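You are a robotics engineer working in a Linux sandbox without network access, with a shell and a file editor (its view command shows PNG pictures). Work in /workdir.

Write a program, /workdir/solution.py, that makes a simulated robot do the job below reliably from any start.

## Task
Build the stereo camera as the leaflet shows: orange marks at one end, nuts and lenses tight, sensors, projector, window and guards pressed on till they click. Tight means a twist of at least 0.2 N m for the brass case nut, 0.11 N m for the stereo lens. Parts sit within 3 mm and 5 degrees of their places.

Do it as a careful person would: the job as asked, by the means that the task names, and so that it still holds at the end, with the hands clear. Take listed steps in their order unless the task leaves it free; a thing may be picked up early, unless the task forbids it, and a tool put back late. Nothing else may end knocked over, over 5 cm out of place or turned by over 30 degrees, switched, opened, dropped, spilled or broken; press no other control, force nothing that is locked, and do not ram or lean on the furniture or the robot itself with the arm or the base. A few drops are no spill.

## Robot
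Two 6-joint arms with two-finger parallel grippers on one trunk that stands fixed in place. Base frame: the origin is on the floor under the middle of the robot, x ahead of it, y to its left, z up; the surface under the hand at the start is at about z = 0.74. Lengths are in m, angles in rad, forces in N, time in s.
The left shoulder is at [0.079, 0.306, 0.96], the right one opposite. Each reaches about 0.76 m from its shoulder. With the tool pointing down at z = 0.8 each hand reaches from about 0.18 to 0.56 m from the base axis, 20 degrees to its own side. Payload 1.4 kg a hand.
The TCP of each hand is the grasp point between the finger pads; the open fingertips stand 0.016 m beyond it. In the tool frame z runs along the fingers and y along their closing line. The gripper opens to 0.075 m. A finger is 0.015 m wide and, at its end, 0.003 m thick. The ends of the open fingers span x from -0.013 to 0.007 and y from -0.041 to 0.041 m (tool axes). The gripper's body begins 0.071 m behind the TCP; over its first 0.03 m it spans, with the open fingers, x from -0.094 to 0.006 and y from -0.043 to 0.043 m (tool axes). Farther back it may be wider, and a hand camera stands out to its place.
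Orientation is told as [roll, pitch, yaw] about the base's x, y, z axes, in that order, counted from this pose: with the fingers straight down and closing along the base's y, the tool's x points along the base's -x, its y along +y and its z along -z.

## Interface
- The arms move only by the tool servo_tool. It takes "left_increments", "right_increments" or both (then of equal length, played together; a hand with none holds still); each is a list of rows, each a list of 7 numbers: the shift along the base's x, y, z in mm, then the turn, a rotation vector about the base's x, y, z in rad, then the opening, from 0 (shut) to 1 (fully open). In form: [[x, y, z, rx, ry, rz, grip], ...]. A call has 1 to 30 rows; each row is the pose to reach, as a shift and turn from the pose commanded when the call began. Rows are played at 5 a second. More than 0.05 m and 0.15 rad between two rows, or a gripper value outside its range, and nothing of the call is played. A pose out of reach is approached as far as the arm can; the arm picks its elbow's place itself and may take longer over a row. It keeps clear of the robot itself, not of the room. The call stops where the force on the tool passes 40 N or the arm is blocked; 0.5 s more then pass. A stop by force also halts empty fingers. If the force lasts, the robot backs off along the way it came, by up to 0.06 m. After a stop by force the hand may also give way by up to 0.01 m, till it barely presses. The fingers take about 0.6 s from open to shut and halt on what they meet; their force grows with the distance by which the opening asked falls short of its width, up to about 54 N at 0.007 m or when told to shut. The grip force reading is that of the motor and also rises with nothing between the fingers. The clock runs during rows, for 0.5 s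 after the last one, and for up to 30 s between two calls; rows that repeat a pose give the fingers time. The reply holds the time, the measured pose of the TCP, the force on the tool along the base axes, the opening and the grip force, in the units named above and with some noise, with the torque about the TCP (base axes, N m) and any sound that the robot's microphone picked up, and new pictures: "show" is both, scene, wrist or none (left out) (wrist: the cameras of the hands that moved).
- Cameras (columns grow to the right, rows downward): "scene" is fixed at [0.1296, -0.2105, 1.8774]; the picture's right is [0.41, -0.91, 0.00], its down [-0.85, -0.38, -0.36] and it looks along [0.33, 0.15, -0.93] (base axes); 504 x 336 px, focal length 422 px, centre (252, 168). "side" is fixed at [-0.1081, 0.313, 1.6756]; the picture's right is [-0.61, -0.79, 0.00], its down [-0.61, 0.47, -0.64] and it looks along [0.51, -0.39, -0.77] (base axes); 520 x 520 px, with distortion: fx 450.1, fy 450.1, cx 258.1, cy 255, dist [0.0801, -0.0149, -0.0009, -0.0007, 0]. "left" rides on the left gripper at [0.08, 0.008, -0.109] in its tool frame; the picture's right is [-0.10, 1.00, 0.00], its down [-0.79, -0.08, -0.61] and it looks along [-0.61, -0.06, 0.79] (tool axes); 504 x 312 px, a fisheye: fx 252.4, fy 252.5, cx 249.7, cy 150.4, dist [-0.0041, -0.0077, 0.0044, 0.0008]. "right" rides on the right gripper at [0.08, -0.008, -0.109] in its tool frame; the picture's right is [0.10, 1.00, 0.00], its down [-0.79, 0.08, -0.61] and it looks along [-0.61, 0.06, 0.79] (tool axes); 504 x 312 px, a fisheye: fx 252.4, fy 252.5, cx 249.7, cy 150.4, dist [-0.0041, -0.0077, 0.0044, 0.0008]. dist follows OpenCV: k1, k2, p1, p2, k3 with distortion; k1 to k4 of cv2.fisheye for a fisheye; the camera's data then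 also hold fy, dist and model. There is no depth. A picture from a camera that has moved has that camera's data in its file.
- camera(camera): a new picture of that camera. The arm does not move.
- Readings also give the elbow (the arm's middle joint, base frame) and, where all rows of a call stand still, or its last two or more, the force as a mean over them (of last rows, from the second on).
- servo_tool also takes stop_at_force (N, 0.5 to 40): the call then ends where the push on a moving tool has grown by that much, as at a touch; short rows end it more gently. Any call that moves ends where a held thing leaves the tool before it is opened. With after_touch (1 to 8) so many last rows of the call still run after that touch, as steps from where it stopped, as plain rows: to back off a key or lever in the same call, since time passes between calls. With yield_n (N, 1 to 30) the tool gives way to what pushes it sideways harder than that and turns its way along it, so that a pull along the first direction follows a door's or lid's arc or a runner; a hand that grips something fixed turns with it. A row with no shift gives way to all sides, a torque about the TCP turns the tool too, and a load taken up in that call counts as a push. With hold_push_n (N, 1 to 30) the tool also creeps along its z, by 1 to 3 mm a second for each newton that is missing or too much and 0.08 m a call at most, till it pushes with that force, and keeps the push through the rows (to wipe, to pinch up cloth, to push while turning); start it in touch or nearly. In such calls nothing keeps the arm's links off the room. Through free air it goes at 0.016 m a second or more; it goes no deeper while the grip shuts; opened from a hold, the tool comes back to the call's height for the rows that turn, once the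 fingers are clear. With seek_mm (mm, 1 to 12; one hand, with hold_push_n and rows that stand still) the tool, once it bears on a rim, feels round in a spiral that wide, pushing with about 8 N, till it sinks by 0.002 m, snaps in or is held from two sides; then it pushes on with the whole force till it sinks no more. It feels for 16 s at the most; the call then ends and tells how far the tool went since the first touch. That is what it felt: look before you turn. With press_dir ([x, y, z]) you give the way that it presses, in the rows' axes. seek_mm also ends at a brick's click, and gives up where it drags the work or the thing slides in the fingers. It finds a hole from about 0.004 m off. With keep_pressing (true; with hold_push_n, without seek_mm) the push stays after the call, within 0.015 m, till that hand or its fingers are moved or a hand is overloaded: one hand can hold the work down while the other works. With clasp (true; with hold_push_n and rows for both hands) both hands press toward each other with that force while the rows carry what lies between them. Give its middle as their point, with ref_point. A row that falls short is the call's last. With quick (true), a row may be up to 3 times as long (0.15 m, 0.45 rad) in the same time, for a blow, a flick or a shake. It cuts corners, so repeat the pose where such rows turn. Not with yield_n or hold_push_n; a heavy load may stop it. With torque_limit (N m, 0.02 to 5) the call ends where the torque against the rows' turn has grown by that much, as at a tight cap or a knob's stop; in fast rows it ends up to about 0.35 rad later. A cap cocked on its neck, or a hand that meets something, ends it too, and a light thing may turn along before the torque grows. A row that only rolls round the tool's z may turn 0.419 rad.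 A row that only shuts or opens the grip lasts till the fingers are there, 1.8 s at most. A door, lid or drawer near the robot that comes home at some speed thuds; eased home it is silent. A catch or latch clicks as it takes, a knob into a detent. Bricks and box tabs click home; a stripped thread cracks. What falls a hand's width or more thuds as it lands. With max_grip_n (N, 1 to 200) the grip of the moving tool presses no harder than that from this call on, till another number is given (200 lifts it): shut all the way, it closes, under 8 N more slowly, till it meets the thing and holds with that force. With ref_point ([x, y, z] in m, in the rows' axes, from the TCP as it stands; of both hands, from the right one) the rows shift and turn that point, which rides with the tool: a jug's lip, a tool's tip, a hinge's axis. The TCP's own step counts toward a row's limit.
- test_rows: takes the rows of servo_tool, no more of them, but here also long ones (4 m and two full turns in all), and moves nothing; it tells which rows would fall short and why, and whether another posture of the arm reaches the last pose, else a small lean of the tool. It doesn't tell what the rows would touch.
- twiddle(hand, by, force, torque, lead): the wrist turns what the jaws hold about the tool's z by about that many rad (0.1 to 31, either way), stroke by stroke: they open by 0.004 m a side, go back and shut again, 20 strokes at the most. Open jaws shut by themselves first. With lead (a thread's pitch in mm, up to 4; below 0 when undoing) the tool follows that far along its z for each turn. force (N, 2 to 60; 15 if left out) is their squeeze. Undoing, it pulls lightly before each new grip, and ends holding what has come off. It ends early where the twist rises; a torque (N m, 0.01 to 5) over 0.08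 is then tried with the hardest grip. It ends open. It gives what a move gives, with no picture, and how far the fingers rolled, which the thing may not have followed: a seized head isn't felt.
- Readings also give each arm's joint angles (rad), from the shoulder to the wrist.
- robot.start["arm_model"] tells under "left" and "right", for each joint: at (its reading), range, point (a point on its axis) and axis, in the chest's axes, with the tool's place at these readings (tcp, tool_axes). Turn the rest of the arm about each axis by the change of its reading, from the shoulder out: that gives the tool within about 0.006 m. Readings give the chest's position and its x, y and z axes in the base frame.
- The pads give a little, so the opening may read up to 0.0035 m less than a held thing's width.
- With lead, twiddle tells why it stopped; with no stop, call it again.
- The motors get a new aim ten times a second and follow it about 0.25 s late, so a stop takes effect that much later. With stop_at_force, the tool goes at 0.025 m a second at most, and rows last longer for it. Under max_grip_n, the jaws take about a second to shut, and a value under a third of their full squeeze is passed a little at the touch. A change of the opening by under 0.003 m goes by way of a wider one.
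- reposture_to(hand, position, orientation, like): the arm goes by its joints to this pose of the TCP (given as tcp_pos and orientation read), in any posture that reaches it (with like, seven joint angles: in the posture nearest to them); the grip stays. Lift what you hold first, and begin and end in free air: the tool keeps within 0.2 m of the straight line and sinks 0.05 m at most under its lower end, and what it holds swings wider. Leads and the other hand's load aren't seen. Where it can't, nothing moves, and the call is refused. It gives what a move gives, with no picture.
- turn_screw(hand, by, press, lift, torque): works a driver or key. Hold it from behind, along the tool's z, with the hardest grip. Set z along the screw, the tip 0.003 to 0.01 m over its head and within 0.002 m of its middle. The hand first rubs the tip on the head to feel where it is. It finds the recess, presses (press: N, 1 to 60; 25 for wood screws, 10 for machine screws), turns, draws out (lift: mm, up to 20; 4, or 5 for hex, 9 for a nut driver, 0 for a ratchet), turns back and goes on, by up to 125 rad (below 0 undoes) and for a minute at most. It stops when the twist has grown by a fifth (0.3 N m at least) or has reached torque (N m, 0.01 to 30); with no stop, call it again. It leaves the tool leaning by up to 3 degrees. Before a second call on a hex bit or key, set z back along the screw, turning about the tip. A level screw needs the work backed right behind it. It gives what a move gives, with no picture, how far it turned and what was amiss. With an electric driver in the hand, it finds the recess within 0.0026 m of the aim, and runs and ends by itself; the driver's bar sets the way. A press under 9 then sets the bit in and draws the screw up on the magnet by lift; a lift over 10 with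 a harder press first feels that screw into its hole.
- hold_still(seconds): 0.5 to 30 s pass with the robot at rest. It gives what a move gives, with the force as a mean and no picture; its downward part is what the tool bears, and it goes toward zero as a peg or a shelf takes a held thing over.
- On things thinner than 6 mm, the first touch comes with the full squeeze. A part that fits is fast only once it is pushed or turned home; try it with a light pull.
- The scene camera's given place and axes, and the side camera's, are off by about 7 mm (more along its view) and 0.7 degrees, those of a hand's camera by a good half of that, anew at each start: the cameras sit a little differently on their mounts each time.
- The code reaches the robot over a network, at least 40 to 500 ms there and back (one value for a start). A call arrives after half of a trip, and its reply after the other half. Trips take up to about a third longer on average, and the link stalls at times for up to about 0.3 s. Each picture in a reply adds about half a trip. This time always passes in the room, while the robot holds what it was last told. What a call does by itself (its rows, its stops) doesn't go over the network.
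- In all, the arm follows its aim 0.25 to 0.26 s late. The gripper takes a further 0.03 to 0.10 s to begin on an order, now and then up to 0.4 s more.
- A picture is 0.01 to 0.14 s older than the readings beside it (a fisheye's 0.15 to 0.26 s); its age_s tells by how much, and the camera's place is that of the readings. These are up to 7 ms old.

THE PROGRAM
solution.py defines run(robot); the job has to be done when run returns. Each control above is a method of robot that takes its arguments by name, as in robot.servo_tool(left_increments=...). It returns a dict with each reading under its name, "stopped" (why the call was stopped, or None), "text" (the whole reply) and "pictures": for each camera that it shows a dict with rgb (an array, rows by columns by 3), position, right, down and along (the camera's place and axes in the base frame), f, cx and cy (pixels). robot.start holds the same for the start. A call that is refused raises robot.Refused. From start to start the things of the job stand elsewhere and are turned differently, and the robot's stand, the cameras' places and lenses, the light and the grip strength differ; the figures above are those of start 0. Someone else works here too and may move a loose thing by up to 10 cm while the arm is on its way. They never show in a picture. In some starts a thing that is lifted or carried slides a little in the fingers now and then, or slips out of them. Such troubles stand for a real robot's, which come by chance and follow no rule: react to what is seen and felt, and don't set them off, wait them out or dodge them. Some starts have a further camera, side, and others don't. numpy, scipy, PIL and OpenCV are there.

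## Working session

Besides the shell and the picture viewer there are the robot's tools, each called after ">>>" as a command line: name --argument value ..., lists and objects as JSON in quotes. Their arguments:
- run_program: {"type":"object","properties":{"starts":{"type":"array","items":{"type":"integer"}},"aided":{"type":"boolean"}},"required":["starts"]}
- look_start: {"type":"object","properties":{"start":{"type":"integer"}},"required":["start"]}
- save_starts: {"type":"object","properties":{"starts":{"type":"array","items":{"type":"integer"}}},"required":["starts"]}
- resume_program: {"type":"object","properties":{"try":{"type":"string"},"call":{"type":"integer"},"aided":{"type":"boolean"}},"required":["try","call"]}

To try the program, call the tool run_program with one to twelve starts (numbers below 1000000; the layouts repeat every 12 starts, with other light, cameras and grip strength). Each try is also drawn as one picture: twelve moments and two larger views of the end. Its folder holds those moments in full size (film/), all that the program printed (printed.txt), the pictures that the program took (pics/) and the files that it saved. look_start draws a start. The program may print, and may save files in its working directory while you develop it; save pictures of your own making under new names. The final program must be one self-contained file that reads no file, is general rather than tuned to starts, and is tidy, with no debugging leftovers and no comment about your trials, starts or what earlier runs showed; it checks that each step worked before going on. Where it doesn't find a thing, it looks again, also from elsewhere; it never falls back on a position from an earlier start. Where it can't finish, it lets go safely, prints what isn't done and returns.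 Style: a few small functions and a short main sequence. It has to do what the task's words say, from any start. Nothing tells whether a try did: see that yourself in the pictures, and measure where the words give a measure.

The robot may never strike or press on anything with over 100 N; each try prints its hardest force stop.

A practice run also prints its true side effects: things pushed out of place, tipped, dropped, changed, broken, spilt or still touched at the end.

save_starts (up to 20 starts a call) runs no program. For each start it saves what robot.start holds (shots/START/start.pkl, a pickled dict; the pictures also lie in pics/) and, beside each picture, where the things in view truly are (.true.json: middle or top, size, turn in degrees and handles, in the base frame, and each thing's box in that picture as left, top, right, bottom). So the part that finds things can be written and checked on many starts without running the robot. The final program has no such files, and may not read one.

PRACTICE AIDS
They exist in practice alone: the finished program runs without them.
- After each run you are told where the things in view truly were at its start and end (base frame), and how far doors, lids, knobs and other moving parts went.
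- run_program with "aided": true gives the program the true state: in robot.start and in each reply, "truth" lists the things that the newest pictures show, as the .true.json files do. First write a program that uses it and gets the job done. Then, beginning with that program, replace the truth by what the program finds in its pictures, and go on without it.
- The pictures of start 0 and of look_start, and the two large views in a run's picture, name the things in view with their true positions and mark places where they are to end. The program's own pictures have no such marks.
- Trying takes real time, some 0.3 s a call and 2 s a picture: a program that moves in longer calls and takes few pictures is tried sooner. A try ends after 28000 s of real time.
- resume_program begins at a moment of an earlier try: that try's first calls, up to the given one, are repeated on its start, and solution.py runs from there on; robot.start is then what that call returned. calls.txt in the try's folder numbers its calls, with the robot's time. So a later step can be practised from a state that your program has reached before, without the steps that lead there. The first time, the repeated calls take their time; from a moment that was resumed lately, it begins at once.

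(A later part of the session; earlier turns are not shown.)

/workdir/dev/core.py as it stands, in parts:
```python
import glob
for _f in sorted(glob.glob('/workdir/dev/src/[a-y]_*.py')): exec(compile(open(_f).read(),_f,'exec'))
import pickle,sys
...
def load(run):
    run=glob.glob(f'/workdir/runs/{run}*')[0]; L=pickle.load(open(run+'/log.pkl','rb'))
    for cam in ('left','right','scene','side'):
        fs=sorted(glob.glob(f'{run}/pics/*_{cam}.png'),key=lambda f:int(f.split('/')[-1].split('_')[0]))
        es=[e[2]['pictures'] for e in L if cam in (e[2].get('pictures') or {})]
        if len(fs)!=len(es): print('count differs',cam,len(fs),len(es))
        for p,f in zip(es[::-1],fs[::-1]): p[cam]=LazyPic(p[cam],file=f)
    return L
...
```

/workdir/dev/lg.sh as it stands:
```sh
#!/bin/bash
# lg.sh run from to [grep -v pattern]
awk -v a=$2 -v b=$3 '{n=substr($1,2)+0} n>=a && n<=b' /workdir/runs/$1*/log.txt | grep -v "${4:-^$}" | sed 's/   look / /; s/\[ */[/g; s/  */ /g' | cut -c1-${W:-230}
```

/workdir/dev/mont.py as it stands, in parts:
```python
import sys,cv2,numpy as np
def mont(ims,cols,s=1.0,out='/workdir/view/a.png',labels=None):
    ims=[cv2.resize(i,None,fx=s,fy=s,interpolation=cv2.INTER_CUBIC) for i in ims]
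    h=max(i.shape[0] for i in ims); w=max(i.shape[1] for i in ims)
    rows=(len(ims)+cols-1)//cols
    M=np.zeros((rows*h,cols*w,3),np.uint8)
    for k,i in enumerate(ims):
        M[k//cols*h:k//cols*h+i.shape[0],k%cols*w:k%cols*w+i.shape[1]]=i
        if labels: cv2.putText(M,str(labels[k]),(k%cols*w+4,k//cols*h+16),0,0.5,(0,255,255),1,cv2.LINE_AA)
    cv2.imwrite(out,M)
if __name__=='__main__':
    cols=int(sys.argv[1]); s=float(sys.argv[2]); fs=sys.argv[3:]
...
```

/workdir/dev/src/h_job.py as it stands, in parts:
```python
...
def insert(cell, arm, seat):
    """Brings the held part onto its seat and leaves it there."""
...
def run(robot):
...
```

```bash
cd /workdir; dev/lg.sh 018_start64 50 110 | head -50; echo; dev/lg.sh 018_start70 30 80 | head -50
```

```text
#51 188s try_entry l(0.520 0.058 0.829 y-91 t29) lag[0.7 0.1 -1.6] F[0. -0.5 0.4] Mz0.00 w26.8 board B[-0.4 0.2 67.4 y-0.1 t0.8]T[1 -4 64 y0 t1] pla73/24 boa*89/176 spa85/73
#57 198s try_entry l(0.520 0.058 0.823 y-91 t29) lag[-5.2 5.3 -13.1] F[0.3 -0.2 4.6] Mz0.02 w26.8 board B[-0.5 0.6 62.1 y-0.0 t0.1]T[1 -3 60 y0 t1] pla58/19 boa*78/153 spa84/72
#57 198s entry False [0. 0.]
#59 202s try_entry l(0.519 0.057 0.824 y-91 t30) lag[1.3 -1.3 2.2] F[1.7 -1.2 -0.4] Mz0.00 w26.8 board B[-1.5 -0.2 64.0 y-0.2 t0.5]T[1 -4 60 y0 t1] pla73/24 boa*64/118 spa84/72
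#64 210s try_entry l(0.520 0.056 0.823 y-91 t30) lag[-5.7 2.2 -14.3] F[-1.8 0. 3.7] Mz0.07 w26.8 board B[-0.0 0.9 62.5 y0.2 t0.2]T[2 -3 60 y0 t1] pla66/21 boa*82/157 spa87/75
#64 210s entry False [0. 0.]
#66 214s try_entry l(0.519 0.057 0.824 y-91 t30) lag[1. -1.5 1.5] F[1. -0.7 1.2] Mz0.00 w26.8 board B[-0.3 -0.1 63.8 y0.1 t0.3]T[2 -4 61 y0 t1] pla64/21 boa*68/124 spa90/77
#67 217s try_entry l(0.519 0.056 0.823 y-91 t30) lag[-5.9 3.7 -13.7] F[-3.9 1.2 2.5] Mz0.01 w26.8 board B[0.1 0.7 62.3 y-0.1 t0.2]T[2 -3 60 y0 t0] pla62/20 boa*81/153 spa86/74
#67 217s entry False [0. 0.]
#69 220s try_entry l(0.518 0.056 0.824 y-91 t30) lag[2.2 -1.3 2.2] F[0.7 -0.8 -0.4] Mz-0.01 w26.8 board B[-0.7 -0.8 63.8 y-0.1 t0.6]T[2 -5 60 y0 t1] pla64/21 boa*66/117 spa86/74
#77 233s try_entry l(0.520 0.055 0.823 y-91 t30) lag[-9.1 1.7 -14.8] F[1.2 -0.3 4.3] Mz0.02 w26.8 board B[3.8 1.5 61.1 y0.3 t0.8]T[4 -3 60 y0 t0] pla!36/12 boa*90/171 spa94/81
#77 233s entry False [1. 0.]
#79 237s try_entry l(0.518 0.058 0.827 y-91 t30) lag[2.2 -0.1 0.4] F[0.9 -0.9 -0.1] Mz0.01 w26.8 board B[-2.2 -1.0 66.4 y-0.3 t0.6]T[0 -5 63 y0 t1] pla77/27 boa*66/117 spa84/72
#84 245s try_entry l(0.520 0.057 0.823 y-91 t31) lag[-5.2 5.3 -14. ] F[0.3 0.9 3.8] Mz0.00 w26.8 board B[1.1 0.9 61.6 y0.2 t0.8]T[2 -3 60 y0 t0] pla!45/15 boa*90/163 spa88/77
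#84 245s entry False [-1. 0.]
#86 249s try_entry l(0.520 0.057 0.827 y-91 t31) lag[0.9 -0.9 0.4] F[0.9 0.3 0.3] Mz0.00 w26.8 board B[1.0 0.6 64.8 y-0.0 t0.3]T[1 -3 63 y0 t1] pla!47/16 boa*88/160 spa85/73
#87 252s try_entry l(0.520 0.057 0.823 y-91 t31) lag[-5.7 4.6 -12.5] F[-2.1 0.2 1.9] Mz0.05 w26.8 board B[1.3 1.2 61.1 y-0.0 t0.5]T[2 -3 60 y0 t0] pla!45/15 boa*89/161 spa88/77
#87 252s entry False [0. 1.]
#89 256s try_entry l(0.518 0.058 0.823 y-91 t31) lag[1.3 -0.4 4. ] F[5.4 -1.8 0. ] Mz-0.01 w26.8 board B[-2.3 -1.0 63.3 y-0.2 t0.6]T[1 -5 60 y0 t1] pla79/27 boa*62/108 spa93/82
#93 263s try_entry l(0.519 0.057 0.823 y-90 t31) lag[-4.6 2.8 -14.4] F[-0.8 0.4 2.9] Mz0.05 w26.8 board B[-0.5 0.1 62.6 y0.4 t0.4]T[3 -4 60 y1 t1] pla!52/17 boa*80/145 spa84/74
#93 263s entry False [0. -1.]
#95 266s try_entry l(0.518 0.057 0.825 y-90 t31) lag[2.1 -1.7 0.6] F[1.6 -0.5 0.4] Mz-0.02 w26.8 board B[-0.9 -0.9 64.7 y0.1 t0.5]T[2 -5 62 y0 t1] pla76/26 boa*68/118 spa87/75
#98 272s try_entry l(0.520 0.055 0.823 y-91 t31) lag[-5. 4.8 -14.3] F[-2.4 0.3 3.2] Mz0.02 w26.8 board B[3.0 1.3 61.5 y0.1 t0.2]T[5 -3 60 y0 t1] pla!50/17 boa*85/153 spa86/76
#98 272s entry False [0. 0.]
#100 276s try_entry l(0.519 0.056 0.823 y-91 t31) lag[1.7 -0.6 3.4] F[1.6 -1.1 -0.4] Mz-0.01 w26.8 board B[1.4 0.0 62.2 y-0.4 t0.3]T[3 -4 60 y0 t1] pla82/28 boa*76/133 spa82/72
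#102 280s try_entry l(0.520 0.056 0.822 y-91 t32) lag[-4.9 4.9 -13. ] F[-2.7 1.2 3.4] Mz0.03 w26.8 board B[1.5 1.3 61.3 y-0.2 t0.2]T[3 -3 60 y0 t1] pla61/20 boa*89/162 spa83/73
#102 280s entry False [1. 1.]
#104 284s try_entry l(0.517 0.058 0.823 y-91 t32) lag[2. -0.6 3.7] F[2.9 -1. 0.3] Mz-0.01 w26.8 board B[-2.9 -1.6 63.4 y-0.3 t0.7]T[1 -6 60 y0 t1] pla74/25 boa*58/100 spa88/77
#109 292s try_entry l(0.518 0.057 0.823 y-90 t32) lag[-5.9 2.9 -14.8] F[2.1 -0.2 4.3] Mz0.03 w26.8 board B[0.4 -0.0 61.7 y0.2 t0.5]T[3 -4 60 y0 t0] pla56/19 boa*86/147 spa81/71
#109 292s entry False [-1. -1.]

#30 135s scan_long l(0.498 0.312 0.819 y-0 t43) lag[1.6 0.4 1.3] F[0. 0.7 -0.4] Mz-0.01 w15.1 board B[-356.9 30.2 60.0 y-180.0 t0.3]T[-357 30 59 y-180 t0] pla86/37 boa*63/261 pro94/94 sen98/51
#31 137s set_down l(0.501 0.314 0.776 y0 t43) lag[2.1 0.9 1.2] F[0.7 -0.2 0.4] Mz0.03 w15.1 board B[-358.0 33.9 17.0 y-179.6 t0.1]T[-358 33 16 y-180 t0] boa*71/295 pro73/61 sen96/27 sen93/67
#35 146s set_down l(0.496 0.315 0.805 y-0 t42) lag[1.2 0.7 3.4] F[0.2 -0.6 -0.9] Mz-0.02 w32.5 board B[-359.5 30.8 0.0 y179.9 t0.0]T[-359 30 0 y-180 t0] boa74/355 pro88/83 sen100/45
#35 146s PICK board B[-359.5 30.8 0.0 y179.9 t0.0]T[-359 30 0 y-180 t0] left merit 0.82 grip x-30
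#36 152s scan_long l(0.508 0.249 0.822 y90 t29) lag[-0.1 -0.8 -1.4] F[-2.7 1.6 -0.5] Mz0.00 w44.3 board B[-362.7 30.1 -0.0 y179.9 t0.0]T[-359 30 0 y-180 t0] boa65/193 pro92/59 sen100/84 nut97/96
#37 154s pick_up l(0.505 0.250 0.792 y90 t29) lag[-0.3 0.5 -4.3] F[0.3 0.2 0.1] Mz0.00 w44.3 board B[-361.4 30.2 -0.0 y180.0 t0.0]T[-359 30 0 y-180 t0] boa65/181 sen100/69
#41 161s pick_up l(0.506 0.249 0.762 y90 t29) lag[-1.3 0.4 -2.6] F[-0.4 -1.8 0.2] Mz0.02 w44.3 board B[-361.3 30.2 -0.0 y180.0 t0.0]T[-359 30 0 y-180 t0] boa62/171 sen100/84
#43 166s pick_up l(0.504 0.249 0.796 y90 t29) lag[2.1 0.5 6.4] F[1. -0.9 -0.9] Mz0.01 w27.2 board B[-361.5 28.7 34.7 y-180.0 t0.6]T[-360 29 34 y-180 t1] boa*63/120 sen100/70
#43 166s picked l(0.504 0.249 0.796 y90 t29) lag[2.1 0.5 6.4] F[1. -0.9 -0.9] Mz0.01 w27.2 board B[-361.5 28.7 34.7 y-180.0 t0.6]T[-360 29 34 y-180 t1]
#45 179s insert l(0.477 -0.035 0.839 y-90 t28) lag[2.7 -1.6 0.8] F[-4.2 2.2 -1.7] Mz0.02 w27.2 board B[-2.1 3.0 77.2 y0.4 t0.9]T[-1 -4 75 y0 t1] pla100/33 boa*73/133
#47 183s try_entry l(0.473 -0.037 0.829 y-91 t29) lag[1.4 -1.9 -1.7] F[-0.9 -0.2 0.5] Mz-0.03 w27.2 board B[-3.1 -0.8 68.7 y-0.3 t0.8]T[0 -6 66 y0 t1] pla79/27 boa*56/102
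#50 189s try_entry l(0.474 -0.039 0.822 y-90 t29) lag[-5.9 4.2 -13.9] F[1.1 -0.7 3.7] Mz0.00 w27.2 board B[-0.4 0.7 61.6 y-0.2 t0.4]T[2 -4 60 y0 t1] pla69/22 boa*72/128
#50 189s entry False [0. 0.]
#52 192s try_entry l(0.476 -0.039 0.823 y-91 t29) lag[1.5 -1.8 3.5] F[2.9 -1.4 0.4] Mz-0.04 w27.2 board B[-1.7 2.8 63.7 y-0.5 t0.8]T[2 -6 60 y0 t1] pla!52/17 boa*56/101 pla100/32
#57 201s try_entry l(0.474 -0.039 0.823 y-90 t30) lag[-8.6 3.5 -14.9] F[3.4 -2. 5.4] Mz0.03 w27.2 board B[-1.0 2.0 64.4 y0.3 t1.2]T[1 -6 60 y1 t0] pla100/32 boa*58/94
#57 201s entry False [0. 0.]
#59 205s try_entry l(0.473 -0.041 0.823 y-90 t30) lag[0.6 -1. 1.1] F[-9.3 5.9 -0.4] Mz-0.02 w27.2 board B[0.7 0.4 64.5 y-0.2 t0.3]T[4 -8 60 y0 t1] pla100/33 boa*!48/78
#60 208s try_entry l(0.474 -0.040 0.823 y-90 t30) lag[-6.2 5.4 -15.9] F[3. -1.7 4.8] Mz-0.04 w27.2 board B[0.1 0.7 64.3 y-0.2 t0.5]T[3 -8 60 y0 t1] pla100/34 boa*!50/79
#60 208s entry False [0. 0.]
#62 211s try_entry l(0.474 -0.042 0.826 y-90 t30) lag[-0.1 -0.6 -1.4] F[1.5 0. 0.3] Mz-0.01 w27.2 board B[0.7 1.7 67.5 y-0.0 t0.7]T[4 -7 63 y0 t1] pla100/33 boa*55/91
#65 217s try_entry l(0.473 -0.041 0.823 y-90 t30) lag[-6. 5.1 -16.2] F[3.2 -1.2 5.2] Mz0.00 w27.2 board B[0.0 0.7 64.5 y0.2 t0.8]T[3 -8 60 y1 t1] pla100/33 boa*!53/83
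#65 217s entry False [1. 0.]
#67 221s try_entry l(0.472 -0.040 0.823 y-90 t30) lag[1.1 -1.3 0.8] F[0.4 -1.6 -0.3] Mz0.07 w27.2 board B[1.9 -0.8 62.0 y0.1 t0.3]T[3 -9 60 y0 t1] pla100/34 boa*57/97
#71 228s try_entry l(0.474 -0.037 0.823 y-90 t30) lag[-3.7 6.4 -13.7] F[-1.4 0.3 3.3] Mz0.03 w27.2 board B[-1.5 0.6 62.4 y-0.1 t0.1]T[-1 -8 60 y0 t1] pla100/33 boa*!49/80
#71 228s entry False [-1. 0.]
#73 232s try_entry l(0.474 -0.037 0.824 y-90 t30) lag[2.4 -2.5 1.8] F[0.3 -0.6 0.1] Mz0.01 w27.2 board B[-1.3 0.3 63.8 y-0.0 t0.1]T[-2 -7 60 y0 t1] pla100/34 boa*!49/81
#75 236s try_entry l(0.476 -0.038 0.823 y-90 t30) lag[-4.8 5.3 -14.1] F[3.1 -1.5 3.2] Mz0.00 w27.2 board B[-2.3 2.7 64.0 y-0.1 t0.8]T[0 -5 60 y0 t1] pla100/32 boa*58/96
#75 236s entry False [0. 1.]
#77 240s try_entry l(0.473 -0.038 0.823 y-90 t30) lag[-0.2 -3.9 1.7] F[2.9 -1. 0.1] Mz-0.01 w27.2 board B[-2.5 0.5 63.8 y-0.1 t0.6]T[-1 -8 60 y0 t1] pla100/34 boa*!49/82
```

```bash
cd /workdir; cat dev/mont.py; cat > dev/show.py <<'EOF'
import sys; sys.path.insert(0,'/workdir/dev')
from core import *
def show(run, idx, s=2):
    L=load(run); ims=[]
    for i in idx:
        n,k,o,notes=L[i]; h=notes.get('hand') or next(iter(o['pictures']))
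        im=cv2.resize(o['pictures'][h]['rgb'][...,::-1].copy(),None,fx=s,fy=s,interpolation=cv2.INTER_CUBIC)
        for m in notes.get('matches',[]):
            for u,g in zip(m['pixels'],m['agrees']): cv2.circle(im,tuple(((u+.5)*s*16-8).round().astype(int)),12,((0,255,0) if m['ok'] else (255,255,0)) if g else (0,0,255),-1,cv2.LINE_AA,4)
        cv2.putText(im,f'{run[-2:]} #{i}',(5,20),0,.6,(0,255,255),2); ims.append(im)
    return ims
if __name__=='__main__':
    ims=[]
    for a in sys.argv[1:]:
        r,ii=a.split(':'); ims+=show(r,[int(i) for i in ii.split(',')])
    while len(ims)%2 and len(ims)>1: ims.append(np.zeros_like(ims[0]))
    cv2.imwrite('/workdir/view/a.png',np.vstack([np.hstack(ims[i:i+2]) for i in range(0,len(ims),2)]))
EOF
python dev/show.py 018_start60:38,46 018_start64:51 018_start70:45
```

```text
import sys,cv2,numpy as np
def mont(ims,cols,s=1.0,out='/workdir/view/a.png',labels=None):
    ims=[cv2.resize(i,None,fx=s,fy=s,interpolation=cv2.INTER_CUBIC) for i in ims]
    h=max(i.shape[0] for i in ims); w=max(i.shape[1] for i in ims)
    rows=(len(ims)+cols-1)//cols
    M=np.zeros((rows*h,cols*w,3),np.uint8)
    for k,i in enumerate(ims):
        M[k//cols*h:k//cols*h+i.shape[0],k%cols*w:k%cols*w+i.shape[1]]=i
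        if labels: cv2.putText(M,str(labels[k]),(k%cols*w+4,k//cols*h+16),0,0.5,(0,255,255),1,cv2.LINE_AA)
    cv2.imwrite(out,M)
if __name__=='__main__':
    cols=int(sys.argv[1]); s=float(sys.argv[2]); fs=sys.argv[3:]
    mont([cv2.imread(f) for f in fs],cols,s,labels=[f.split('/')[-1][:-4] for f in fs])
```

View /workdir/view/a.png

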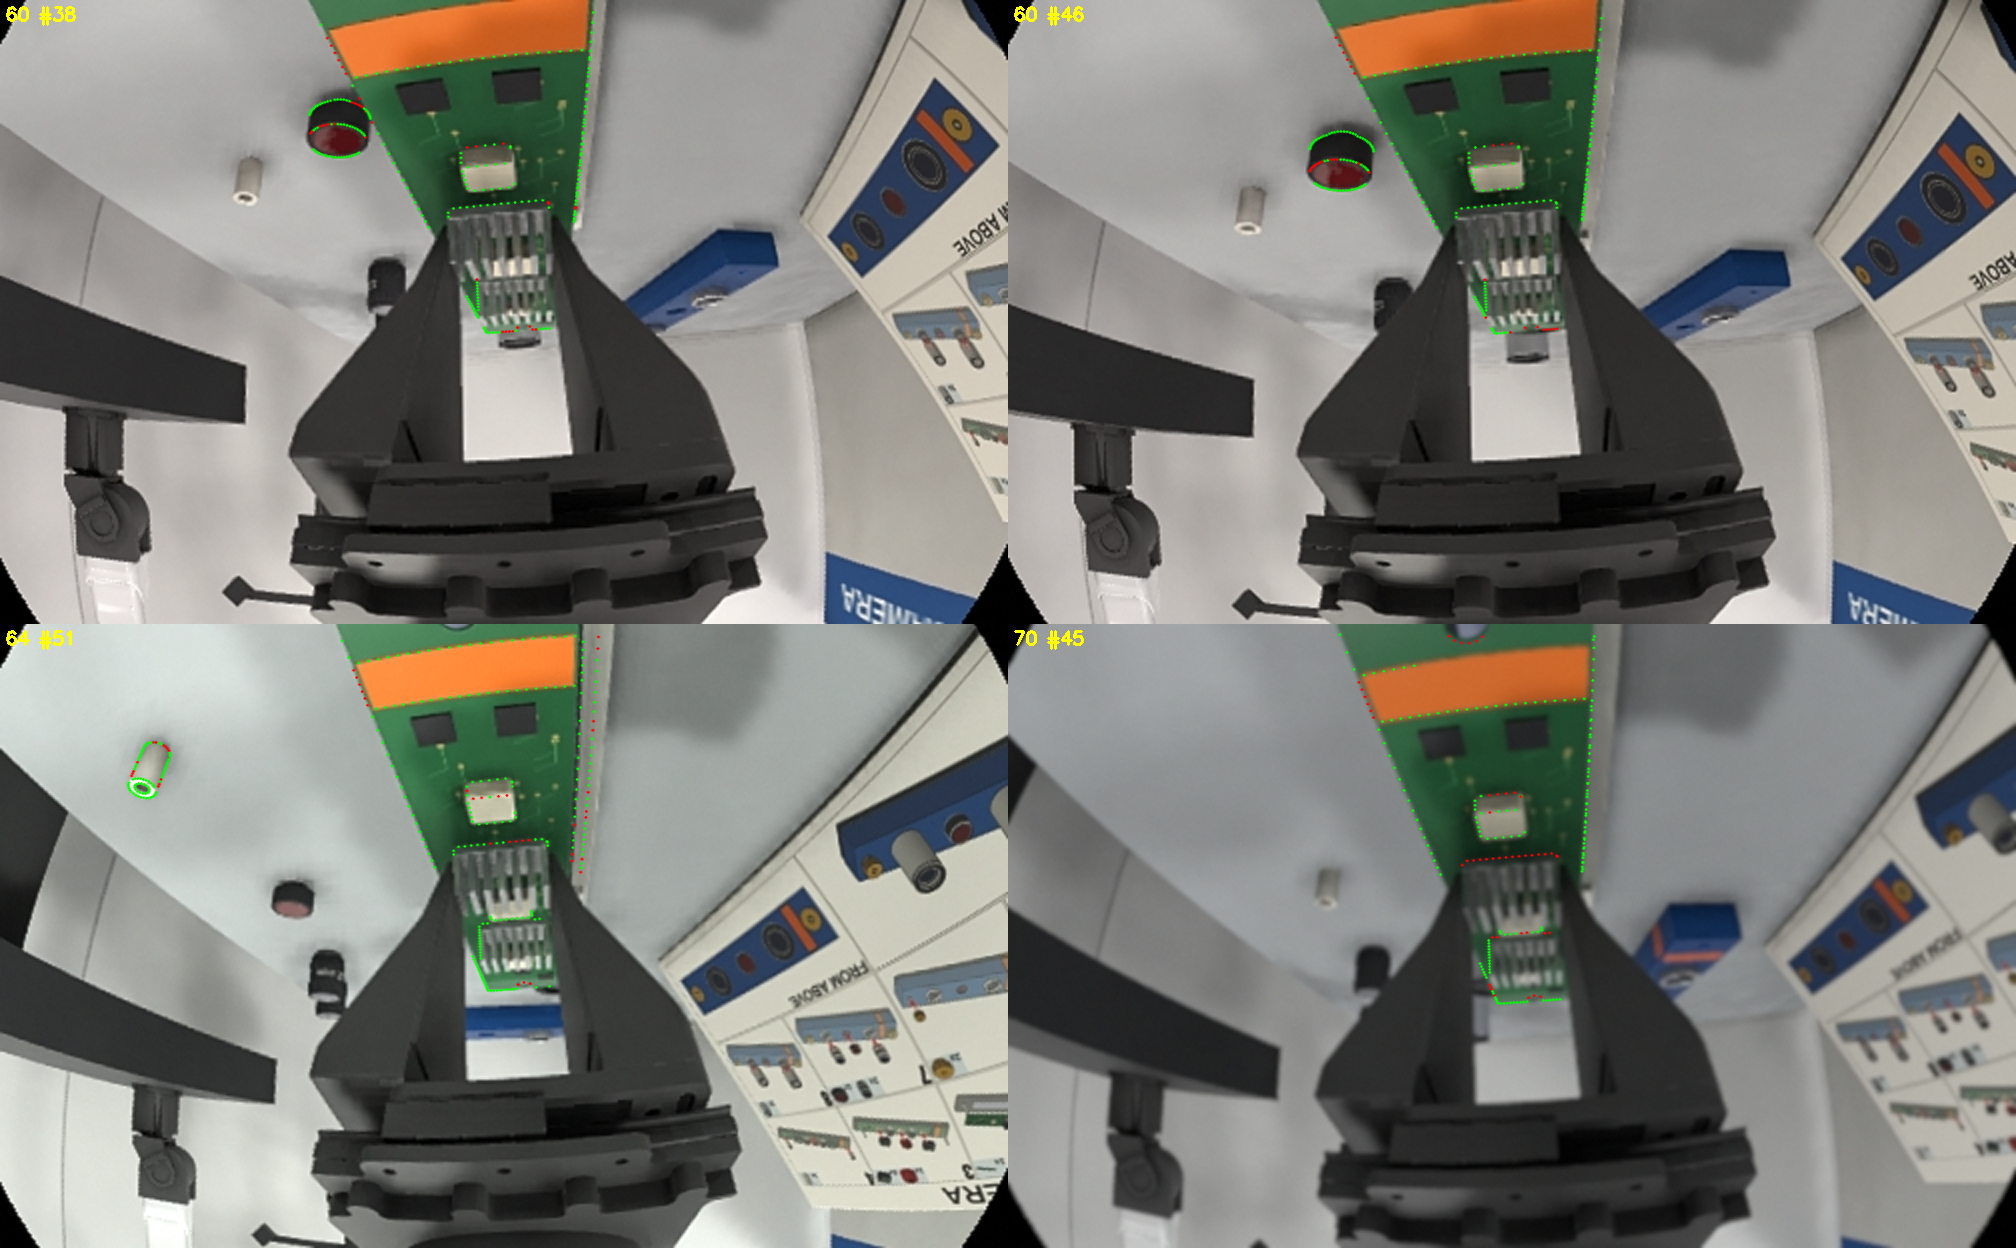

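```bash
cd /workdir; W=200 dev/lg.sh 018_start61 20 75 | head -30; echo; W=200 dev/lg.sh 018_start63 375 399 | tail -22
```

```text
#20 101s scan_long r(0.399 -0.397 0.948 y69 t-8) lag[0.9 -1.5 1.2] F[2. 1.2 0.6] Mz-0.05 w75.2 gua100/70 gua79/136 len95/42 len98/46 win98/55
#22 111s scan_long l(0.248 0.298 0.948 y1 t-8) lag[1.4 -0.3 0.5] F[-2.1 1. -0.8] Mz-0.02 w75.2 pla98/242 win88/64 sen100/82 sen100/43 nut68/61
#22 111s admit nut B[-380.5 -181.6 -0.1 y85.4 t0.0]T[-379 -183 0 y-6 t0] [0.29, 0.469]
#23 117s scan_long l(0.398 0.297 0.951 y45 t0) lag[0.7 1.2 -1. ] F[-1.9 -0.7 -0.6] Mz-0.06 w75.2 pla97/430 boa88/288 pro100/22 sen100/44 sen100/98 nut100/83 nut100/91 spa100/58 spa100/61
#24 122s scan_long l(0.500 0.302 0.951 y46 t14) lag[-1.3 0.7 -1.7] F[-4.7 0.9 -0.9] Mz-0.04 w75.2 boa84/333 pro100/108 sen100/60 nut100/38 spa100/60
#25 126s scan_long l(0.500 0.396 0.977 y46 t20) lag[-0. 0.5 2.7] F[2.9 -0.7 1.5] Mz0.04 w75.2 boa88/283 pro100/89 spa100/20
#27 133s scan_long r(0.250 -0.301 0.949 y-0 t-8) lag[0.8 0.1 1.1] F[-0.4 -0.3 -0.3] Mz0.03 w75.2 pla99/256 gua100/20 gua77/161 len100/24 len97/34
#28 139s scan_long r(0.398 -0.299 0.950 y-45 t-0) lag[1.7 0.1 -0.6] F[-2.1 -0.2 -0.2] Mz0.01 w75.2 pla97/167 gua98/201 gua93/190 len56/28
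#28 139s admit shell B[347.8 139.2 0.1 y-96.1 t0.0]T[346 140 0 y-96 t0] [0.669, -0.23]
#28 139s found@139s all
#28 139s PICK board B[-255.9 114.8 -0.2 y0.3 t0.0]T[-256 114 0 y0 t0] left merit 0.85 grip x-30
#30 148s scan_long l(0.584 0.403 0.823 y6 t30) lag[-0.8 -1.3 -3.7] F[-3.7 -0.6 0.8] Mz0.03 w32.3 board B[-256.0 114.9 -0.2 y0.3 t0.0]T[-256 114 0 y0 t0] boa82/376
#31 150s pick_up l(0.584 0.401 0.790 y6 t29) lag[-1.2 -2.7 -3.3] F[-1.2 -0.1 -0.1] Mz0.01 w32.3 board B[-256.0 115.0 -0.2 y0.3 t0.0]T[-256 114 0 y0 t0] boa82/386
#35 156s pick_up l(0.585 0.399 0.762 y5 t29) lag[-0.7 -0.6 -3.5] F[-1.9 0. 1.4] Mz-0.02 w32.3 board B[-256.1 115.1 -0.2 y0.3 t0.0]T[-256 114 0 y0 t0] boa79/352 spa69/49
#37 161s pick_up l(0.583 0.399 0.793 y5 t29) lag[3.8 -0.6 9.8] F[1.8 0. -2.1] Mz0.00 w15.4 board B[-256.6 112.8 32.0 y0.3 t1.0]T[-256 112 32 y0 t1] boa*75/337
#37 161s picked l(0.583 0.399 0.793 y5 t29) lag[3.8 -0.6 9.8] F[1.8 0. -2.1] Mz0.00 w15.4 board B[-256.6 112.8 32.0 y0.3 t1.0]T[-256 112 32 y0 t1]
#38 167s insert l(0.486 0.138 0.835 y4 t29) lag[4.2 -4. 2.2] F[0.5 0.3 -0.9] Mz-0.02 w15.2 board B[-5.5 -5.1 70.2 y-0.7 t1.3]T[-5 -2 62 y0 t2] pla69/471 boa*75/346
#40 170s try_entry l(0.492 0.135 0.830 y5 t30) lag[0.8 -2.1 -1.2] F[0.9 -0.4 0.2] Mz-0.04 w15.2 board B[-1.0 0.5 65.8 y-0.1 t0.3]T[-1 3 60 y1 t2] pla68/459 boa*76/349
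#43 176s try_entry l(0.492 0.132 0.828 y5 t30) lag[-9.1 2. -14.4] F[-0.6 0.4 2.6] Mz-0.03 w15.2 board B[2.1 1.2 63.8 y0.1 t0.9]T[2 4 60 y1 t1] pla70/462 boa*76/349
#43 176s entry False [0. 0.]
#45 179s try_entry l(0.492 0.132 0.829 y4 t30) lag[-0.6 0.2 0.2] F[2.4 -1.1 0.1] Mz0.01 w15.2 board B[1.6 0.7 64.5 y-0.2 t0.6]T[1 3 60 y0 t1] pla69/464 boa*75/346
#53 191s try_entry l(0.491 0.133 0.828 y5 t30) lag[-9.9 8.9 -14. ] F[1. -0.6 2.6] Mz0.01 w15.2 board B[0.4 0.6 63.4 y0.2 t1.0]T[0 3 59 y1 t1] pla70/464 boa*75/347
#53 191s entry False [0. 0.]
#55 195s try_entry l(0.491 0.133 0.828 y5 t30) lag[1.2 -0.1 1. ] F[1.4 0.7 0.5] Mz0.08 w15.2 board B[0.0 -0.2 64.0 y0.3 t0.8]T[-1 3 60 y1 t1] pla71/470 boa*75/346
#56 198s try_entry l(0.491 0.131 0.828 y5 t30) lag[-8.3 3.3 -14. ] F[0.2 -0.4 3.6] Mz0.04 w15.2 board B[1.0 0.6 63.5 y0.4 t1.0]T[0 3 59 y1 t1] pla70/464 boa*75/346
#56 198s entry False [0. 0.]
#58 202s try_entry l(0.491 0.131 0.829 y5 t30) lag[1.2 -0.2 0.6] F[0.9 0. 0.1] Mz0.04 w15.2 board B[1.5 -0.2 64.6 y0.3 t0.6]T[1 2 60 y1 t1] pla71/471 boa*75/348
#59 204s try_entry l(0.492 0.129 0.828 y5 t31) lag[-8.7 3.9 -14.5] F[0.3 -0.4 3.4] Mz0.00 w15.2 board B[3.1 1.4 63.9 y0.2 t1.0]T[2 4 59 y1 t2] pla71/471 boa*75/348
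#59 204s entry False [1. 0.]
#61 208s try_entry l(0.492 0.130 0.829 y5 t30) lag[0.1 2.2 1. ] F[0.9 0.3 -0.7] Mz0.01 w15.2 board B[2.6 1.4 64.4 y0.1 t0.8]T[2 4 59 y1 t2] pla71/469 boa*75/347

#375 892s screw_down r(0.469 -0.162 0.807 y99 t15) lag[-1.8 0. -0.4] F[-3.4 -0.3 0.9] Mz-0.03 w32.6 nut B[115.2 0.1 45.8 y6.8 t0.7]T[116 1 46 y-70 t0] pla87/119 she91/232 len75/60 win89/67 nut85/88
#379 903s screw_down r(0.469 -0.163 0.806 y99 t15) lag[-2. 0.5 0.5] F[-1.4 -0.4 0.2] Mz0.01 w32.8 nut B[115.2 0.1 45.3 y6.8 t0.7]T[116 1 46 y126 t0] pla87/119 she90/228 len74/59 win97/74 nut84/87
#383 915s screw_down r(0.470 -0.161 0.806 y99 t15) lag[-2.6 -0.2 -0.5] F[-2. 0.5 -0.1] Mz0.03 w32.6 nut B[115.1 0.1 44.8 y6.8 t0.7]T[116 0 45 y-39 t0] pla86/119 she90/228 len80/65 win91/70 nut84/84
#387 927s screw_down r(0.469 -0.163 0.806 y99 t15) lag[-1.1 1.3 -0.9] F[-1.9 0.1 -0.7] Mz-0.03 w32.9 nut B[115.1 0.1 44.2 y6.8 t0.7]T[116 0 45 y156 t0] pla88/119 she90/239 len70/56 win93/71 nut92/81
#391 940s screw_down r(0.468 -0.162 0.805 y99 t15) lag[-0.8 -0. -0. ] F[-3.1 -1.1 -1.1] Mz0.00 w32.6 nut B[115.0 0.1 43.7 y6.8 t0.7]T[116 0 44 y-9 t0] pla87/119 she92/233 len71/57 win94/72 nut83/73
#395 952s screw_down r(0.470 -0.161 0.803 y99 t15) lag[-1.6 -0.6 0.6] F[-1.5 0.3 0.9] Mz-0.01 w33.6 nut B[115.0 0.0 43.2 y6.8 t0.7]T[116 0 44 y-173 t0] pla86/116 she88/228 len70/56 win93/71 nut97/75
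#397 956s !! stopped in row 6 (right hand): the torque grew by the amount asked; the commanded pose is now the measured one stopped in row 6 (right hand): the torque grew by the amount asked; the comm
#398 957s SCREWED 38.11 nut B[115.0 0.0 43.2 y6.8 t0.7]T[116 0 44 y-173 t0]
#398 957s <#398 there is no room to turn the nut>
#398 957s <#398 there is no room to turn the nut>
#398 957s <#398 there is no room to turn the nut>
#398 957s <#398 there is no room to turn the nut>
#398 957s <#398 there is no room to turn the nut>
```

```bash
cd /workdir; W=210 dev/lg.sh 018_start61 672 712 | head -50;  W=210 dev/lg.sh 018_start61 756 830 | grep -v scan_long | head -50
```

```text
#673 1743s try_entry l(0.490 0.106 0.805 y-25 t25) lag[-4. 2.1 -12.6] F[-1.3 1.8 1.4] Mz-0.02 w26.6 window B[-3.2 -2.9 45.6 y0.3 t0.4]T[-2 -1 43 y97 t3] pla96/103 she87/245 len83/116 len75/30 win*79/45 nut92/84
#674 1745s try_entry l(0.490 0.103 0.802 y-19 t25) lag[-2.3 1.2 -8.8] F[-1. 1.6 0.8] Mz-0.04 w26.6 window B[-1.0 -2.8 43.2 y6.5 t0.6]T[0 -1 41 y103 t3] pla94/104 she90/262 len78/111 len62/39 win*77/43 nut90/84 
#675 1748s try_entry l(0.490 0.104 0.802 y-32 t24) lag[-1.5 0.5 -8.6] F[-3.5 2.1 1.1] Mz0.05 w26.6 window B[-1.2 -2.6 43.3 y-6.7 t0.9]T[0 -1 41 y90 t2] pla97/97 she86/218 len83/119 len76/19 win*84/47 nut89/80 n
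#676 1751s try_entry l(0.490 0.103 0.802 y-19 t24) lag[0.2 2.2 -8.6] F[1.2 -0.1 1.4] Mz-0.07 w26.6 window B[-1.0 -2.5 43.1 y6.5 t1.4]T[0 0 41 y103 t2] pla93/103 she88/259 len81/114 len60/39 win*74/42 nut97/89 n
#677 1753s try_entry l(0.491 0.104 0.802 y-26 t24) lag[0.3 0.1 -8.5] F[-0.7 -0.2 1.5] Mz0.04 w26.6 window B[-1.1 -2.3 43.2 y0.1 t1.0]T[0 0 41 y96 t2] pla94/101 she89/245 len83/116 len83/30 win*82/46 nut95/86 nu
#677 1753s entry False [-1. 0.]
#679 1756s try_entry l(0.491 0.104 0.810 y-26 t25) lag[2.5 -0.7 -2.4] F[1.8 -1.4 0.8] Mz0.00 w26.6 window B[-0.9 -1.4 50.9 y0.2 t0.4]T[0 0 48 y96 t3] pla98/101 she79/238 len84/118 len65/36 win*76/35 nut87/77 nu
#685 1766s try_entry l(0.490 0.104 0.802 y-26 t25) lag[-4.9 1.8 -10.9] F[-4.2 1. 1.9] Mz0.02 w26.6 window B[-1.6 -2.6 43.1 y0.2 t0.7]T[0 -1 41 y97 t3] pla93/101 she85/238 len82/117 len81/30 win*80/45 nut88/80 n
#686 1769s try_entry l(0.490 0.103 0.802 y-19 t25) lag[-1.3 1.7 -8.9] F[-3.4 1.6 1.1] Mz-0.04 w26.6 window B[-1.1 -2.6 43.3 y6.6 t1.3]T[0 -1 41 y103 t3] pla89/99 she92/270 len79/112 len60/39 win*84/48 nut89/82 
#687 1772s try_entry l(0.491 0.104 0.802 y-32 t24) lag[-0.3 -0.8 -8.6] F[-3.2 1.4 1.8] Mz0.04 w26.6 window B[-1.2 -2.4 43.3 y-6.7 t1.0]T[0 -1 41 y90 t2] pla92/93 she85/216 len80/114 len!56/15 win*79/45 nut90/82
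#688 1774s try_entry l(0.491 0.103 0.802 y-19 t24) lag[2.2 1.1 -8.4] F[-0.7 1. 2.5] Mz-0.07 w26.6 window B[-1.0 -2.6 43.1 y6.6 t1.8]T[0 0 41 y103 t2] pla86/96 she88/258 len81/114 len57/38 win*82/47 nut91/83 nut
#689 1777s try_entry l(0.491 0.103 0.802 y-25 t24) lag[3. -1.9 -8. ] F[-4.7 2.4 1.5] Mz0.09 w26.6 window B[-1.2 -2.3 42.9 y0.3 t1.8]T[0 0 41 y97 t1] pla94/101 she86/236 len84/117 len78/29 win*80/45 nut91/82 nut
#689 1777s entry False [0. 1.]
#691 1780s try_entry l(0.491 0.103 0.809 y-25 t25) lag[1.2 -0.1 -1.9] F[3. -1.3 2.1] Mz0.02 w26.6 window B[-0.8 -2.0 50.6 y0.3 t0.2]T[0 0 48 y97 t3] pla96/99 she80/240 len85/119 len73/38 win*83/38 nut94/84 nut9
#699 1793s try_entry l(0.490 0.103 0.802 y-26 t25) lag[-4.2 2.3 -10.8] F[-9.1 4.8 1.4] Mz-0.10 w26.6 window B[-0.8 -3.3 43.2 y-0.0 t0.2]T[0 -1 41 y96 t3] pla88/95 she85/235 len82/116 len71/25 win*80/45 nut88/81
#700 1795s try_entry l(0.490 0.103 0.802 y-20 t25) lag[-3.1 -0.3 -9.2] F[-2. 0.4 1.4] Mz-0.04 w26.6 window B[-1.1 -2.9 43.4 y6.2 t0.6]T[0 -1 41 y102 t3] pla86/95 she90/262 len79/111 len64/41 win*77/44 nut85/79 
#701 1798s try_entry l(0.490 0.104 0.802 y-33 t25) lag[-2.6 -1.4 -8.3] F[-3.1 2. 1.5] Mz0.02 w26.6 window B[-1.2 -2.7 43.2 y-7.0 t0.7]T[0 -1 41 y89 t3] pla98/98 she84/212 len83/118 len72/18 win*82/47 nut89/82 n
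#702 1801s try_entry l(0.490 0.103 0.802 y-19 t25) lag[-1.4 -0.2 -8.9] F[-0.7 0.7 1.4] Mz-0.02 w26.6 window B[-1.0 -2.8 43.2 y6.6 t1.1]T[0 0 41 y103 t2] pla90/100 she89/258 len79/112 len59/38 win*81/46 nut91/83
#703 1803s try_entry l(0.490 0.103 0.802 y-26 t24) lag[-1. -1.8 -8.7] F[-3.3 1.5 0.9] Mz0.05 w26.6 window B[-1.1 -2.9 43.2 y0.2 t1.4]T[0 -1 41 y96 t2] pla95/103 she87/238 len82/115 len73/27 win*77/44 nut89/82 n
#703 1803s entry False [0. -1.]
#705 1807s try_entry l(0.492 0.101 0.810 y-26 t26) lag[0.7 1. -2.7] F[2. -0.6 -0.2] Mz0.04 w26.6 window B[1.8 -0.9 51.1 y-0.0 t0.4]T[3 1 48 y96 t3] pla97/98 she78/232 len83/116 len61/31 win*81/38 nut96/86 nut99
#708 1812s try_entry l(0.490 0.104 0.802 y-26 t25) lag[-4.6 2.8 -11. ] F[-2.4 0.4 0.5] Mz0.06 w26.6 window B[-1.4 -3.3 43.4 y0.1 t0.6]T[0 -1 41 y96 t3] pla94/102 she88/246 len85/120 len81/30 win*87/48 nut87/80 
#709 1815s try_entry l(0.490 0.103 0.802 y-19 t25) lag[-1.9 2.4 -9. ] F[-1.7 2.1 0.1] Mz-0.05 w26.6 window B[-1.0 -2.8 43.4 y6.7 t1.5]T[0 0 41 y103 t3] pla86/95 she89/263 len82/115 len!54/36 win*80/43 nut97/89 
#710 1818s try_entry l(0.491 0.104 0.802 y-32 t24) lag[-1.4 0.7 -8.3] F[-4.1 1.6 1.2] Mz0.08 w26.6 window B[-1.3 -2.5 43.0 y-6.7 t1.0]T[0 0 41 y89 t2] pla90/91 she85/216 len83/119 len!63/17 win*81/46 nut89/81 n
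#711 1820s try_entry l(0.490 0.103 0.802 y-19 t24) lag[0.4 1.4 -9.1] F[1.7 -0.2 1.9] Mz-0.09 w26.6 window B[-1.1 -2.8 43.3 y6.4 t1.5]T[0 0 41 y102 t2] pla81/90 she89/262 len80/113 len58/38 win*77/43 nut95/87 nu
#712 1823s try_entry l(0.491 0.103 0.802 y-26 t24) lag[1.2 -1.4 -8.1] F[-3.5 1. 1. ] Mz0.05 w26.6 window B[-1.3 -2.6 43.0 y0.2 t1.4]T[0 0 41 y96 t2] pla91/97 she88/244 len82/114 len86/31 win*82/47 nut91/83 nut1
#712 1823s entry False [0. 0.]
#756 1912s try_entry l(0.491 0.103 0.802 y-26 t24) lag[0.7 -1.1 -8.3] F[-1.5 0.6 1.6] Mz0.07 w26.6 window B[-1.2 -2.5 43.0 y-0.1 t1.4]T[0 0 41 y96 t2] pla95/102 she86/237 len83/116 len72/26 win*81/46 nut93/85 n
#756 1912s entry False [-1. 1.]
#756 1912s <#756 the window doesn't go onto its seat>
#756 1912s SET DOWN [0.412, 0.101] -90
#758 1920s set_down l(0.408 0.104 0.782 y-30 t26) lag[0.6 -1.5 -6.7] F[0.2 0.3 0.8] Mz-0.03 w26.6 window B[-7.0 -84.7 23.5 y-4.0 t0.7]T[-6 -82 20 y92 t4] pla89/106 she81/183 len88/109 win*78/40 nut94/93
#762 1928s set_down l(0.401 0.110 0.810 y-30 t24) lag[0.5 -3.2 2.2] F[0.2 -0.4 -1.6] Mz0.06 w43.3 window B[-9.0 -89.2 0.3 y-3.9 t0.1]T[-9 -89 0 y92 t0] pla78/116 she85/223 len78/70 len79/60 win83/57 nut100/95
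#762 1928s PICK window B[-9.0 -89.2 0.3 y-3.9 t0.1]T[-9 -89 0 y92 t0] left merit 0.75 grip x0
#764 1934s pick_up l(0.403 0.108 0.791 y-29 t22) lag[-1.1 -1.9 -4.3] F[0.7 0.5 1.3] Mz-0.07 w43.3 window B[-8.8 -89.1 0.3 y-3.9 t0.1]T[-9 -89 0 y92 t0] pla73/101 she83/213 len95/72 win79/62 nut98/97
#769 1941s pick_up l(0.401 0.107 0.765 y-30 t22) lag[-0.7 -1.2 -5.8] F[-0.5 -0.3 0.7] Mz-0.03 w43.3 window B[-8.9 -89.2 0.3 y-3.9 t0.1]T[-9 -89 0 y92 t0] pla72/94 she84/171 len82/27 win80/81 nut92/90
#771 1946s pick_up l(0.398 0.109 0.805 y-30 t22) lag[2.2 -2.7 0.1] F[0.8 -0.9 -1.8] Mz-0.01 w26.3 window B[-11.4 -91.8 40.6 y-3.8 t3.5]T[-11 -91 40 y91 t0] pla91/106 she85/194 len76/91 win*73/45 nut97/94
#771 1946s picked l(0.398 0.109 0.805 y-30 t22) lag[2.2 -2.7 0.1] F[0.8 -0.9 -1.8] Mz-0.01 w26.3 window B[-11.4 -91.8 40.6 y-3.8 t3.5]T[-11 -91 40 y91 t0]
#772 1949s insert l(0.490 0.106 0.847 y-26 t26) lag[-0.8 -1.9 -3.7] F[-1.7 0.5 -0.2] Mz0.00 w26.3 window B[-1.4 1.1 84.1 y-0.0 t0.4]T[-1 1 83 y95 t4] pla99/88 she83/247 len98/81 len81/59 win*79/50 nut100/31 nut
#774 1953s try_entry l(0.491 0.105 0.817 y-26 t26) lag[-1.8 -1.3 -5.9] F[0.1 -0.4 0.6] Mz-0.05 w26.3 window B[-0.9 2.0 54.2 y0.1 t0.7]T[-1 2 52 y95 t4] pla91/91 she77/232 len75/101 len63/43 win*89/47 nut93/84 n
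#779 1961s try_entry l(0.485 0.106 0.808 y-26 t25) lag[-5.4 0.9 -11.8] F[-0.8 0.5 2.7] Mz0.00 w26.3 window B[-2.5 -4.5 44.7 y0.3 t0.8]T[-2 -4 43 y95 t3] pla81/87 she89/253 len84/117 len68/30 win*77/47 nut90/81 
#780 1964s try_entry l(0.486 0.105 0.808 y-19 t25) lag[-2.8 -1.7 -9.9] F[-3.5 2.5 1.6] Mz-0.04 w26.3 window B[-2.4 -3.3 44.5 y6.7 t0.3]T[-2 -3 43 y102 t3] pla87/99 she90/274 len84/116 len62/42 win*75/45 nut90/8
#781 1966s try_entry l(0.489 0.105 0.805 y-32 t24) lag[-3.4 -1.5 -7.2] F[-3. 1.7 -0.4] Mz0.06 w26.3 window B[-0.2 -1.6 42.1 y-6.5 t1.4]T[0 -1 41 y88 t2] pla99/100 she85/216 len83/115 len69/20 win*76/45 nut92/83
#781 1966s entry True [0. 0.]
#782 1969s !! None heard: snap
#782 1969s push_home l(0.489 0.105 0.804 y-32 t25) lag[-13.1 5.2 -19.3] F[4.1 -1.9 5.7] Mz0.06 w26.3 window B[-0.4 -1.1 40.6 y-6.6 t0.3]T[0 -1 40 y88 t2] pla89/90 she86/222 len80/113 len!54/15 win*80/47 nut90/8
#783 1971s home True click
#786 1976s is_seated l(0.485 0.106 0.850 y-33 t25) lag[2.5 -0.6 2.5] F[0.1 -0.3 -1.1] Mz0.00 w31.2 window B[-0.3 -0.8 40.7 y-6.6 t0.5]T[0 0 40 y88 t0] pla99/89 she88/217 len99/80 len62/31 win88/64 nut100/20 nut
#786 1976s SEATED True window B[-0.3 -0.8 40.7 y-6.6 t0.5]T[0 0 40 y88 t0]
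#786 1976s PICK guard B[260.8 -11.7 0.4 y74.5 t0.1]T[260 -12 0 y171 t0] right merit 0.85 grip x0
#789 1988s pick_up r(0.502 -0.159 0.822 y19 t43) lag[-7.1 -3. -5.5] F[0.5 -0.7 0.9] Mz0.02 w58.1 guard B[260.5 -11.8 0.5 y74.3 t0.1]T[260 -12 0 y171 t0] pla95/196 she90/190 gua98/176 nut97/92
#794 1996s pick_up r(0.495 -0.163 0.780 y19 t43) lag[-5. -2.8 -5.9] F[0.3 0.8 1.7] Mz-0.04 w58.1 guard B[260.5 -11.8 0.5 y74.3 t0.1]T[260 -12 0 y171 t0] pla86/174 she89/173 gua76/158 nut!52/25
#796 2000s pick_up r(0.494 -0.163 0.815 y19 t43) lag[1.6 -1. 4.8] F[0.7 -0.6 -2.2] Mz0.00 w41.4 guard B[260.8 -11.9 35.9 y-25.6 t0.6]T[261 -12 35 y171 t1] pla93/201 she91/195 gua*72/103 nut79/73
#796 2000s picked r(0.494 -0.163 0.815 y19 t43) lag[1.6 -1. 4.8] F[0.7 -0.6 -2.2] Mz0.00 w41.4 guard B[260.8 -11.9 35.9 y-25.6 t0.6]T[261 -12 35 y171 t1]
#797 2006s insert r(0.489 0.157 0.885 y44 t43) lag[-4.1 -0.3 -0.9] F[-3.2 -3. -1.6] Mz-0.02 w41.4 guard B[-62.5 4.6 105.1 y-0.7 t0.8]T[-62 5 104 y-164 t1] she100/87 gua*87/121 len84/43 nut99/78
#799 2010s try_entry r(0.488 0.156 0.867 y44 t42) lag[-3.5 0.6 2.3] F[1.8 0.9 -0.5] Mz-0.01 w41.4 guard B[-61.5 3.3 87.1 y-0.5 t0.8]T[-62 3 85 y-164 t2] pla100/40 she98/132 gua*84/115 len96/49 nut99/90
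#807 2022s try_entry r(0.482 0.155 0.855 y44 t42) lag[-9.5 -7.1 -13.4] F[-1.2 -0.6 0.8] Mz0.00 w41.4 guard B[-60.6 -2.5 75.1 y0.0 t0.6]T[-60 -3 74 y-163 t2] pla98/49 she97/132 gua*82/115 len81/35 len79/19 win10
#807 2022s entry True [0. 0.]
#809 2027s push_home r(0.487 0.159 0.832 y45 t42) lag[-18.3 -21.2 -44.1] F[-3.2 -2. 6.1] Mz-0.02 w41.4 guard B[-64.7 2.3 51.9 y0.3 t0.6]T[-64 2 51 y-163 t1] pla98/56 she87/93 gua*85/100 len78/36 win99/82 nut97/
#810 2030s push_home r(0.487 0.159 0.832 y45 t43) lag[-29.2 -33.7 -65.5] F[0.4 1.2 9.2] Mz-0.01 w41.4 guard B[-64.8 2.6 51.8 y0.6 t0.9]T[-64 1 51 y-163 t1] pla98/56 she85/90 gua*84/97 len74/34 win99/82 nut97/72
#811 2033s push_home r(0.486 0.159 0.832 y45 t43) lag[-43.7 -51.7 -90.8] F[-0.2 0.2 10.9] Mz0.01 w41.4 guard B[-64.7 2.6 52.0 y0.6 t1.4]T[-64 1 51 y-163 t2] pla96/55 she91/96 gua*83/95 len70/32 win100/81 nut97/
#812 2036s !! stopped in row 8 (right hand): the arm was blocked; the commanded pose is now the measured one stopped in row 8 (right hand): the arm was blocked; the commanded pose is now the measured one
#812 2036s push_home r(0.486 0.160 0.832 y45 t43) lag[0. 0. 0.] F[-0.9 -0.7 0.3] Mz0.03 w41.4 guard B[-64.8 2.9 52.4 y0.6 t2.0]T[-65 2 51 y-163 t2] pla93/52 she83/101 gua*86/102 len71/32 win100/81 nut97/73
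#813 2044s !! stopped in row 27 (right hand): the arm was blocked; the commanded pose is now the measured one heard: snap | stopped in row 27 (right hand): the arm was blocked; the commanded pose is now the mea
#813 2044s push_home r(0.484 0.157 0.824 y44 t42) lag[0. 0. 0.] F[-5.1 -4.8 -0.2] Mz0.05 w41.0 guard B[-62.3 -0.1 44.3 y0.3 t0.8]T[-62 0 44 y-163 t0] pla97/61 she94/112 gua*82/116 len63/34 win99/102 nut98/60
#814 2046s home True click
#817 2051s is_seated r(0.482 0.153 0.866 y44 t39) lag[2.6 2.2 8.1] F[-2.4 -3. 0.1] Mz0.00 w58.2 guard B[-62.4 0.2 44.6 y0.3 t0.8]T[-62 0 44 y-163 t0] pla98/47 she98/89 gua99/206 nut99/71
#817 2051s SEATED True guard B[-62.4 0.2 44.6 y0.3 t0.8]T[-62 0 44 y-163 t0]
#817 2051s PICK guard B[431.4 -60.9 0.5 y97.5 t0.1]T[430 -59 0 y3 t0] right merit 0.89 grip x0
#821 2064s pick_up r(0.461 -0.331 0.822 y-9 t30) lag[-0.6 -1.6 -3.7] F[-0.7 1. 0.9] Mz0.03 w58.2 guard B[431.3 -60.8 0.5 y97.6 t0.1]T[430 -59 0 y3 t0] gua89/188
#825 2070s pick_up r(0.460 -0.333 0.779 y-8 t29) lag[-1.7 -0.9 -3.3] F[-0.2 -0.2 0.6] Mz-0.02 w58.2 guard B[431.2 -60.8 0.5 y97.6 t0.1]T[430 -59 0 y3 t0] gua84/183
#827 2075s pick_up r(0.459 -0.333 0.815 y-8 t29) lag[1.5 -0.2 3.8] F[0. 0. -1.1] Mz0.00 w40.7 guard B[431.4 -61.6 36.8 y-42.3 t0.1]T[430 -60 36 y3 t0] gua*85/146
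#827 2075s picked r(0.459 -0.333 0.815 y-8 t29) lag[1.5 -0.2 3.8] F[0. 0. -1.1] Mz0.00 w40.7 guard B[431.4 -61.6 36.8 y-42.3 t0.1]T[430 -60 36 y3 t0]
#828 2080s insert r(0.496 0.033 0.885 y34 t29) lag[-0.5 1.6 -2.1] F[0.7 -0.1 -1.4] Mz0.01 w41.0 guard B[63.9 1.2 106.1 y-0.6 t0.5]T[65 2 105 y44 t0] pla100/81 she92/182 gua96/200 gua*91/155 len88/65 win100/69 n
#830 2084s try_entry r(0.495 0.033 0.870 y34 t29) lag[-0.2 2.6 -1.2] F[0.3 0.6 -0.3] Mz-0.06 w41.0 guard B[64.0 0.1 90.9 y-0.6 t0.3]T[65 1 90 y44 t1] pla99/99 she91/184 gua90/190 gua*90/154 len94/29 win76/54 nu
```

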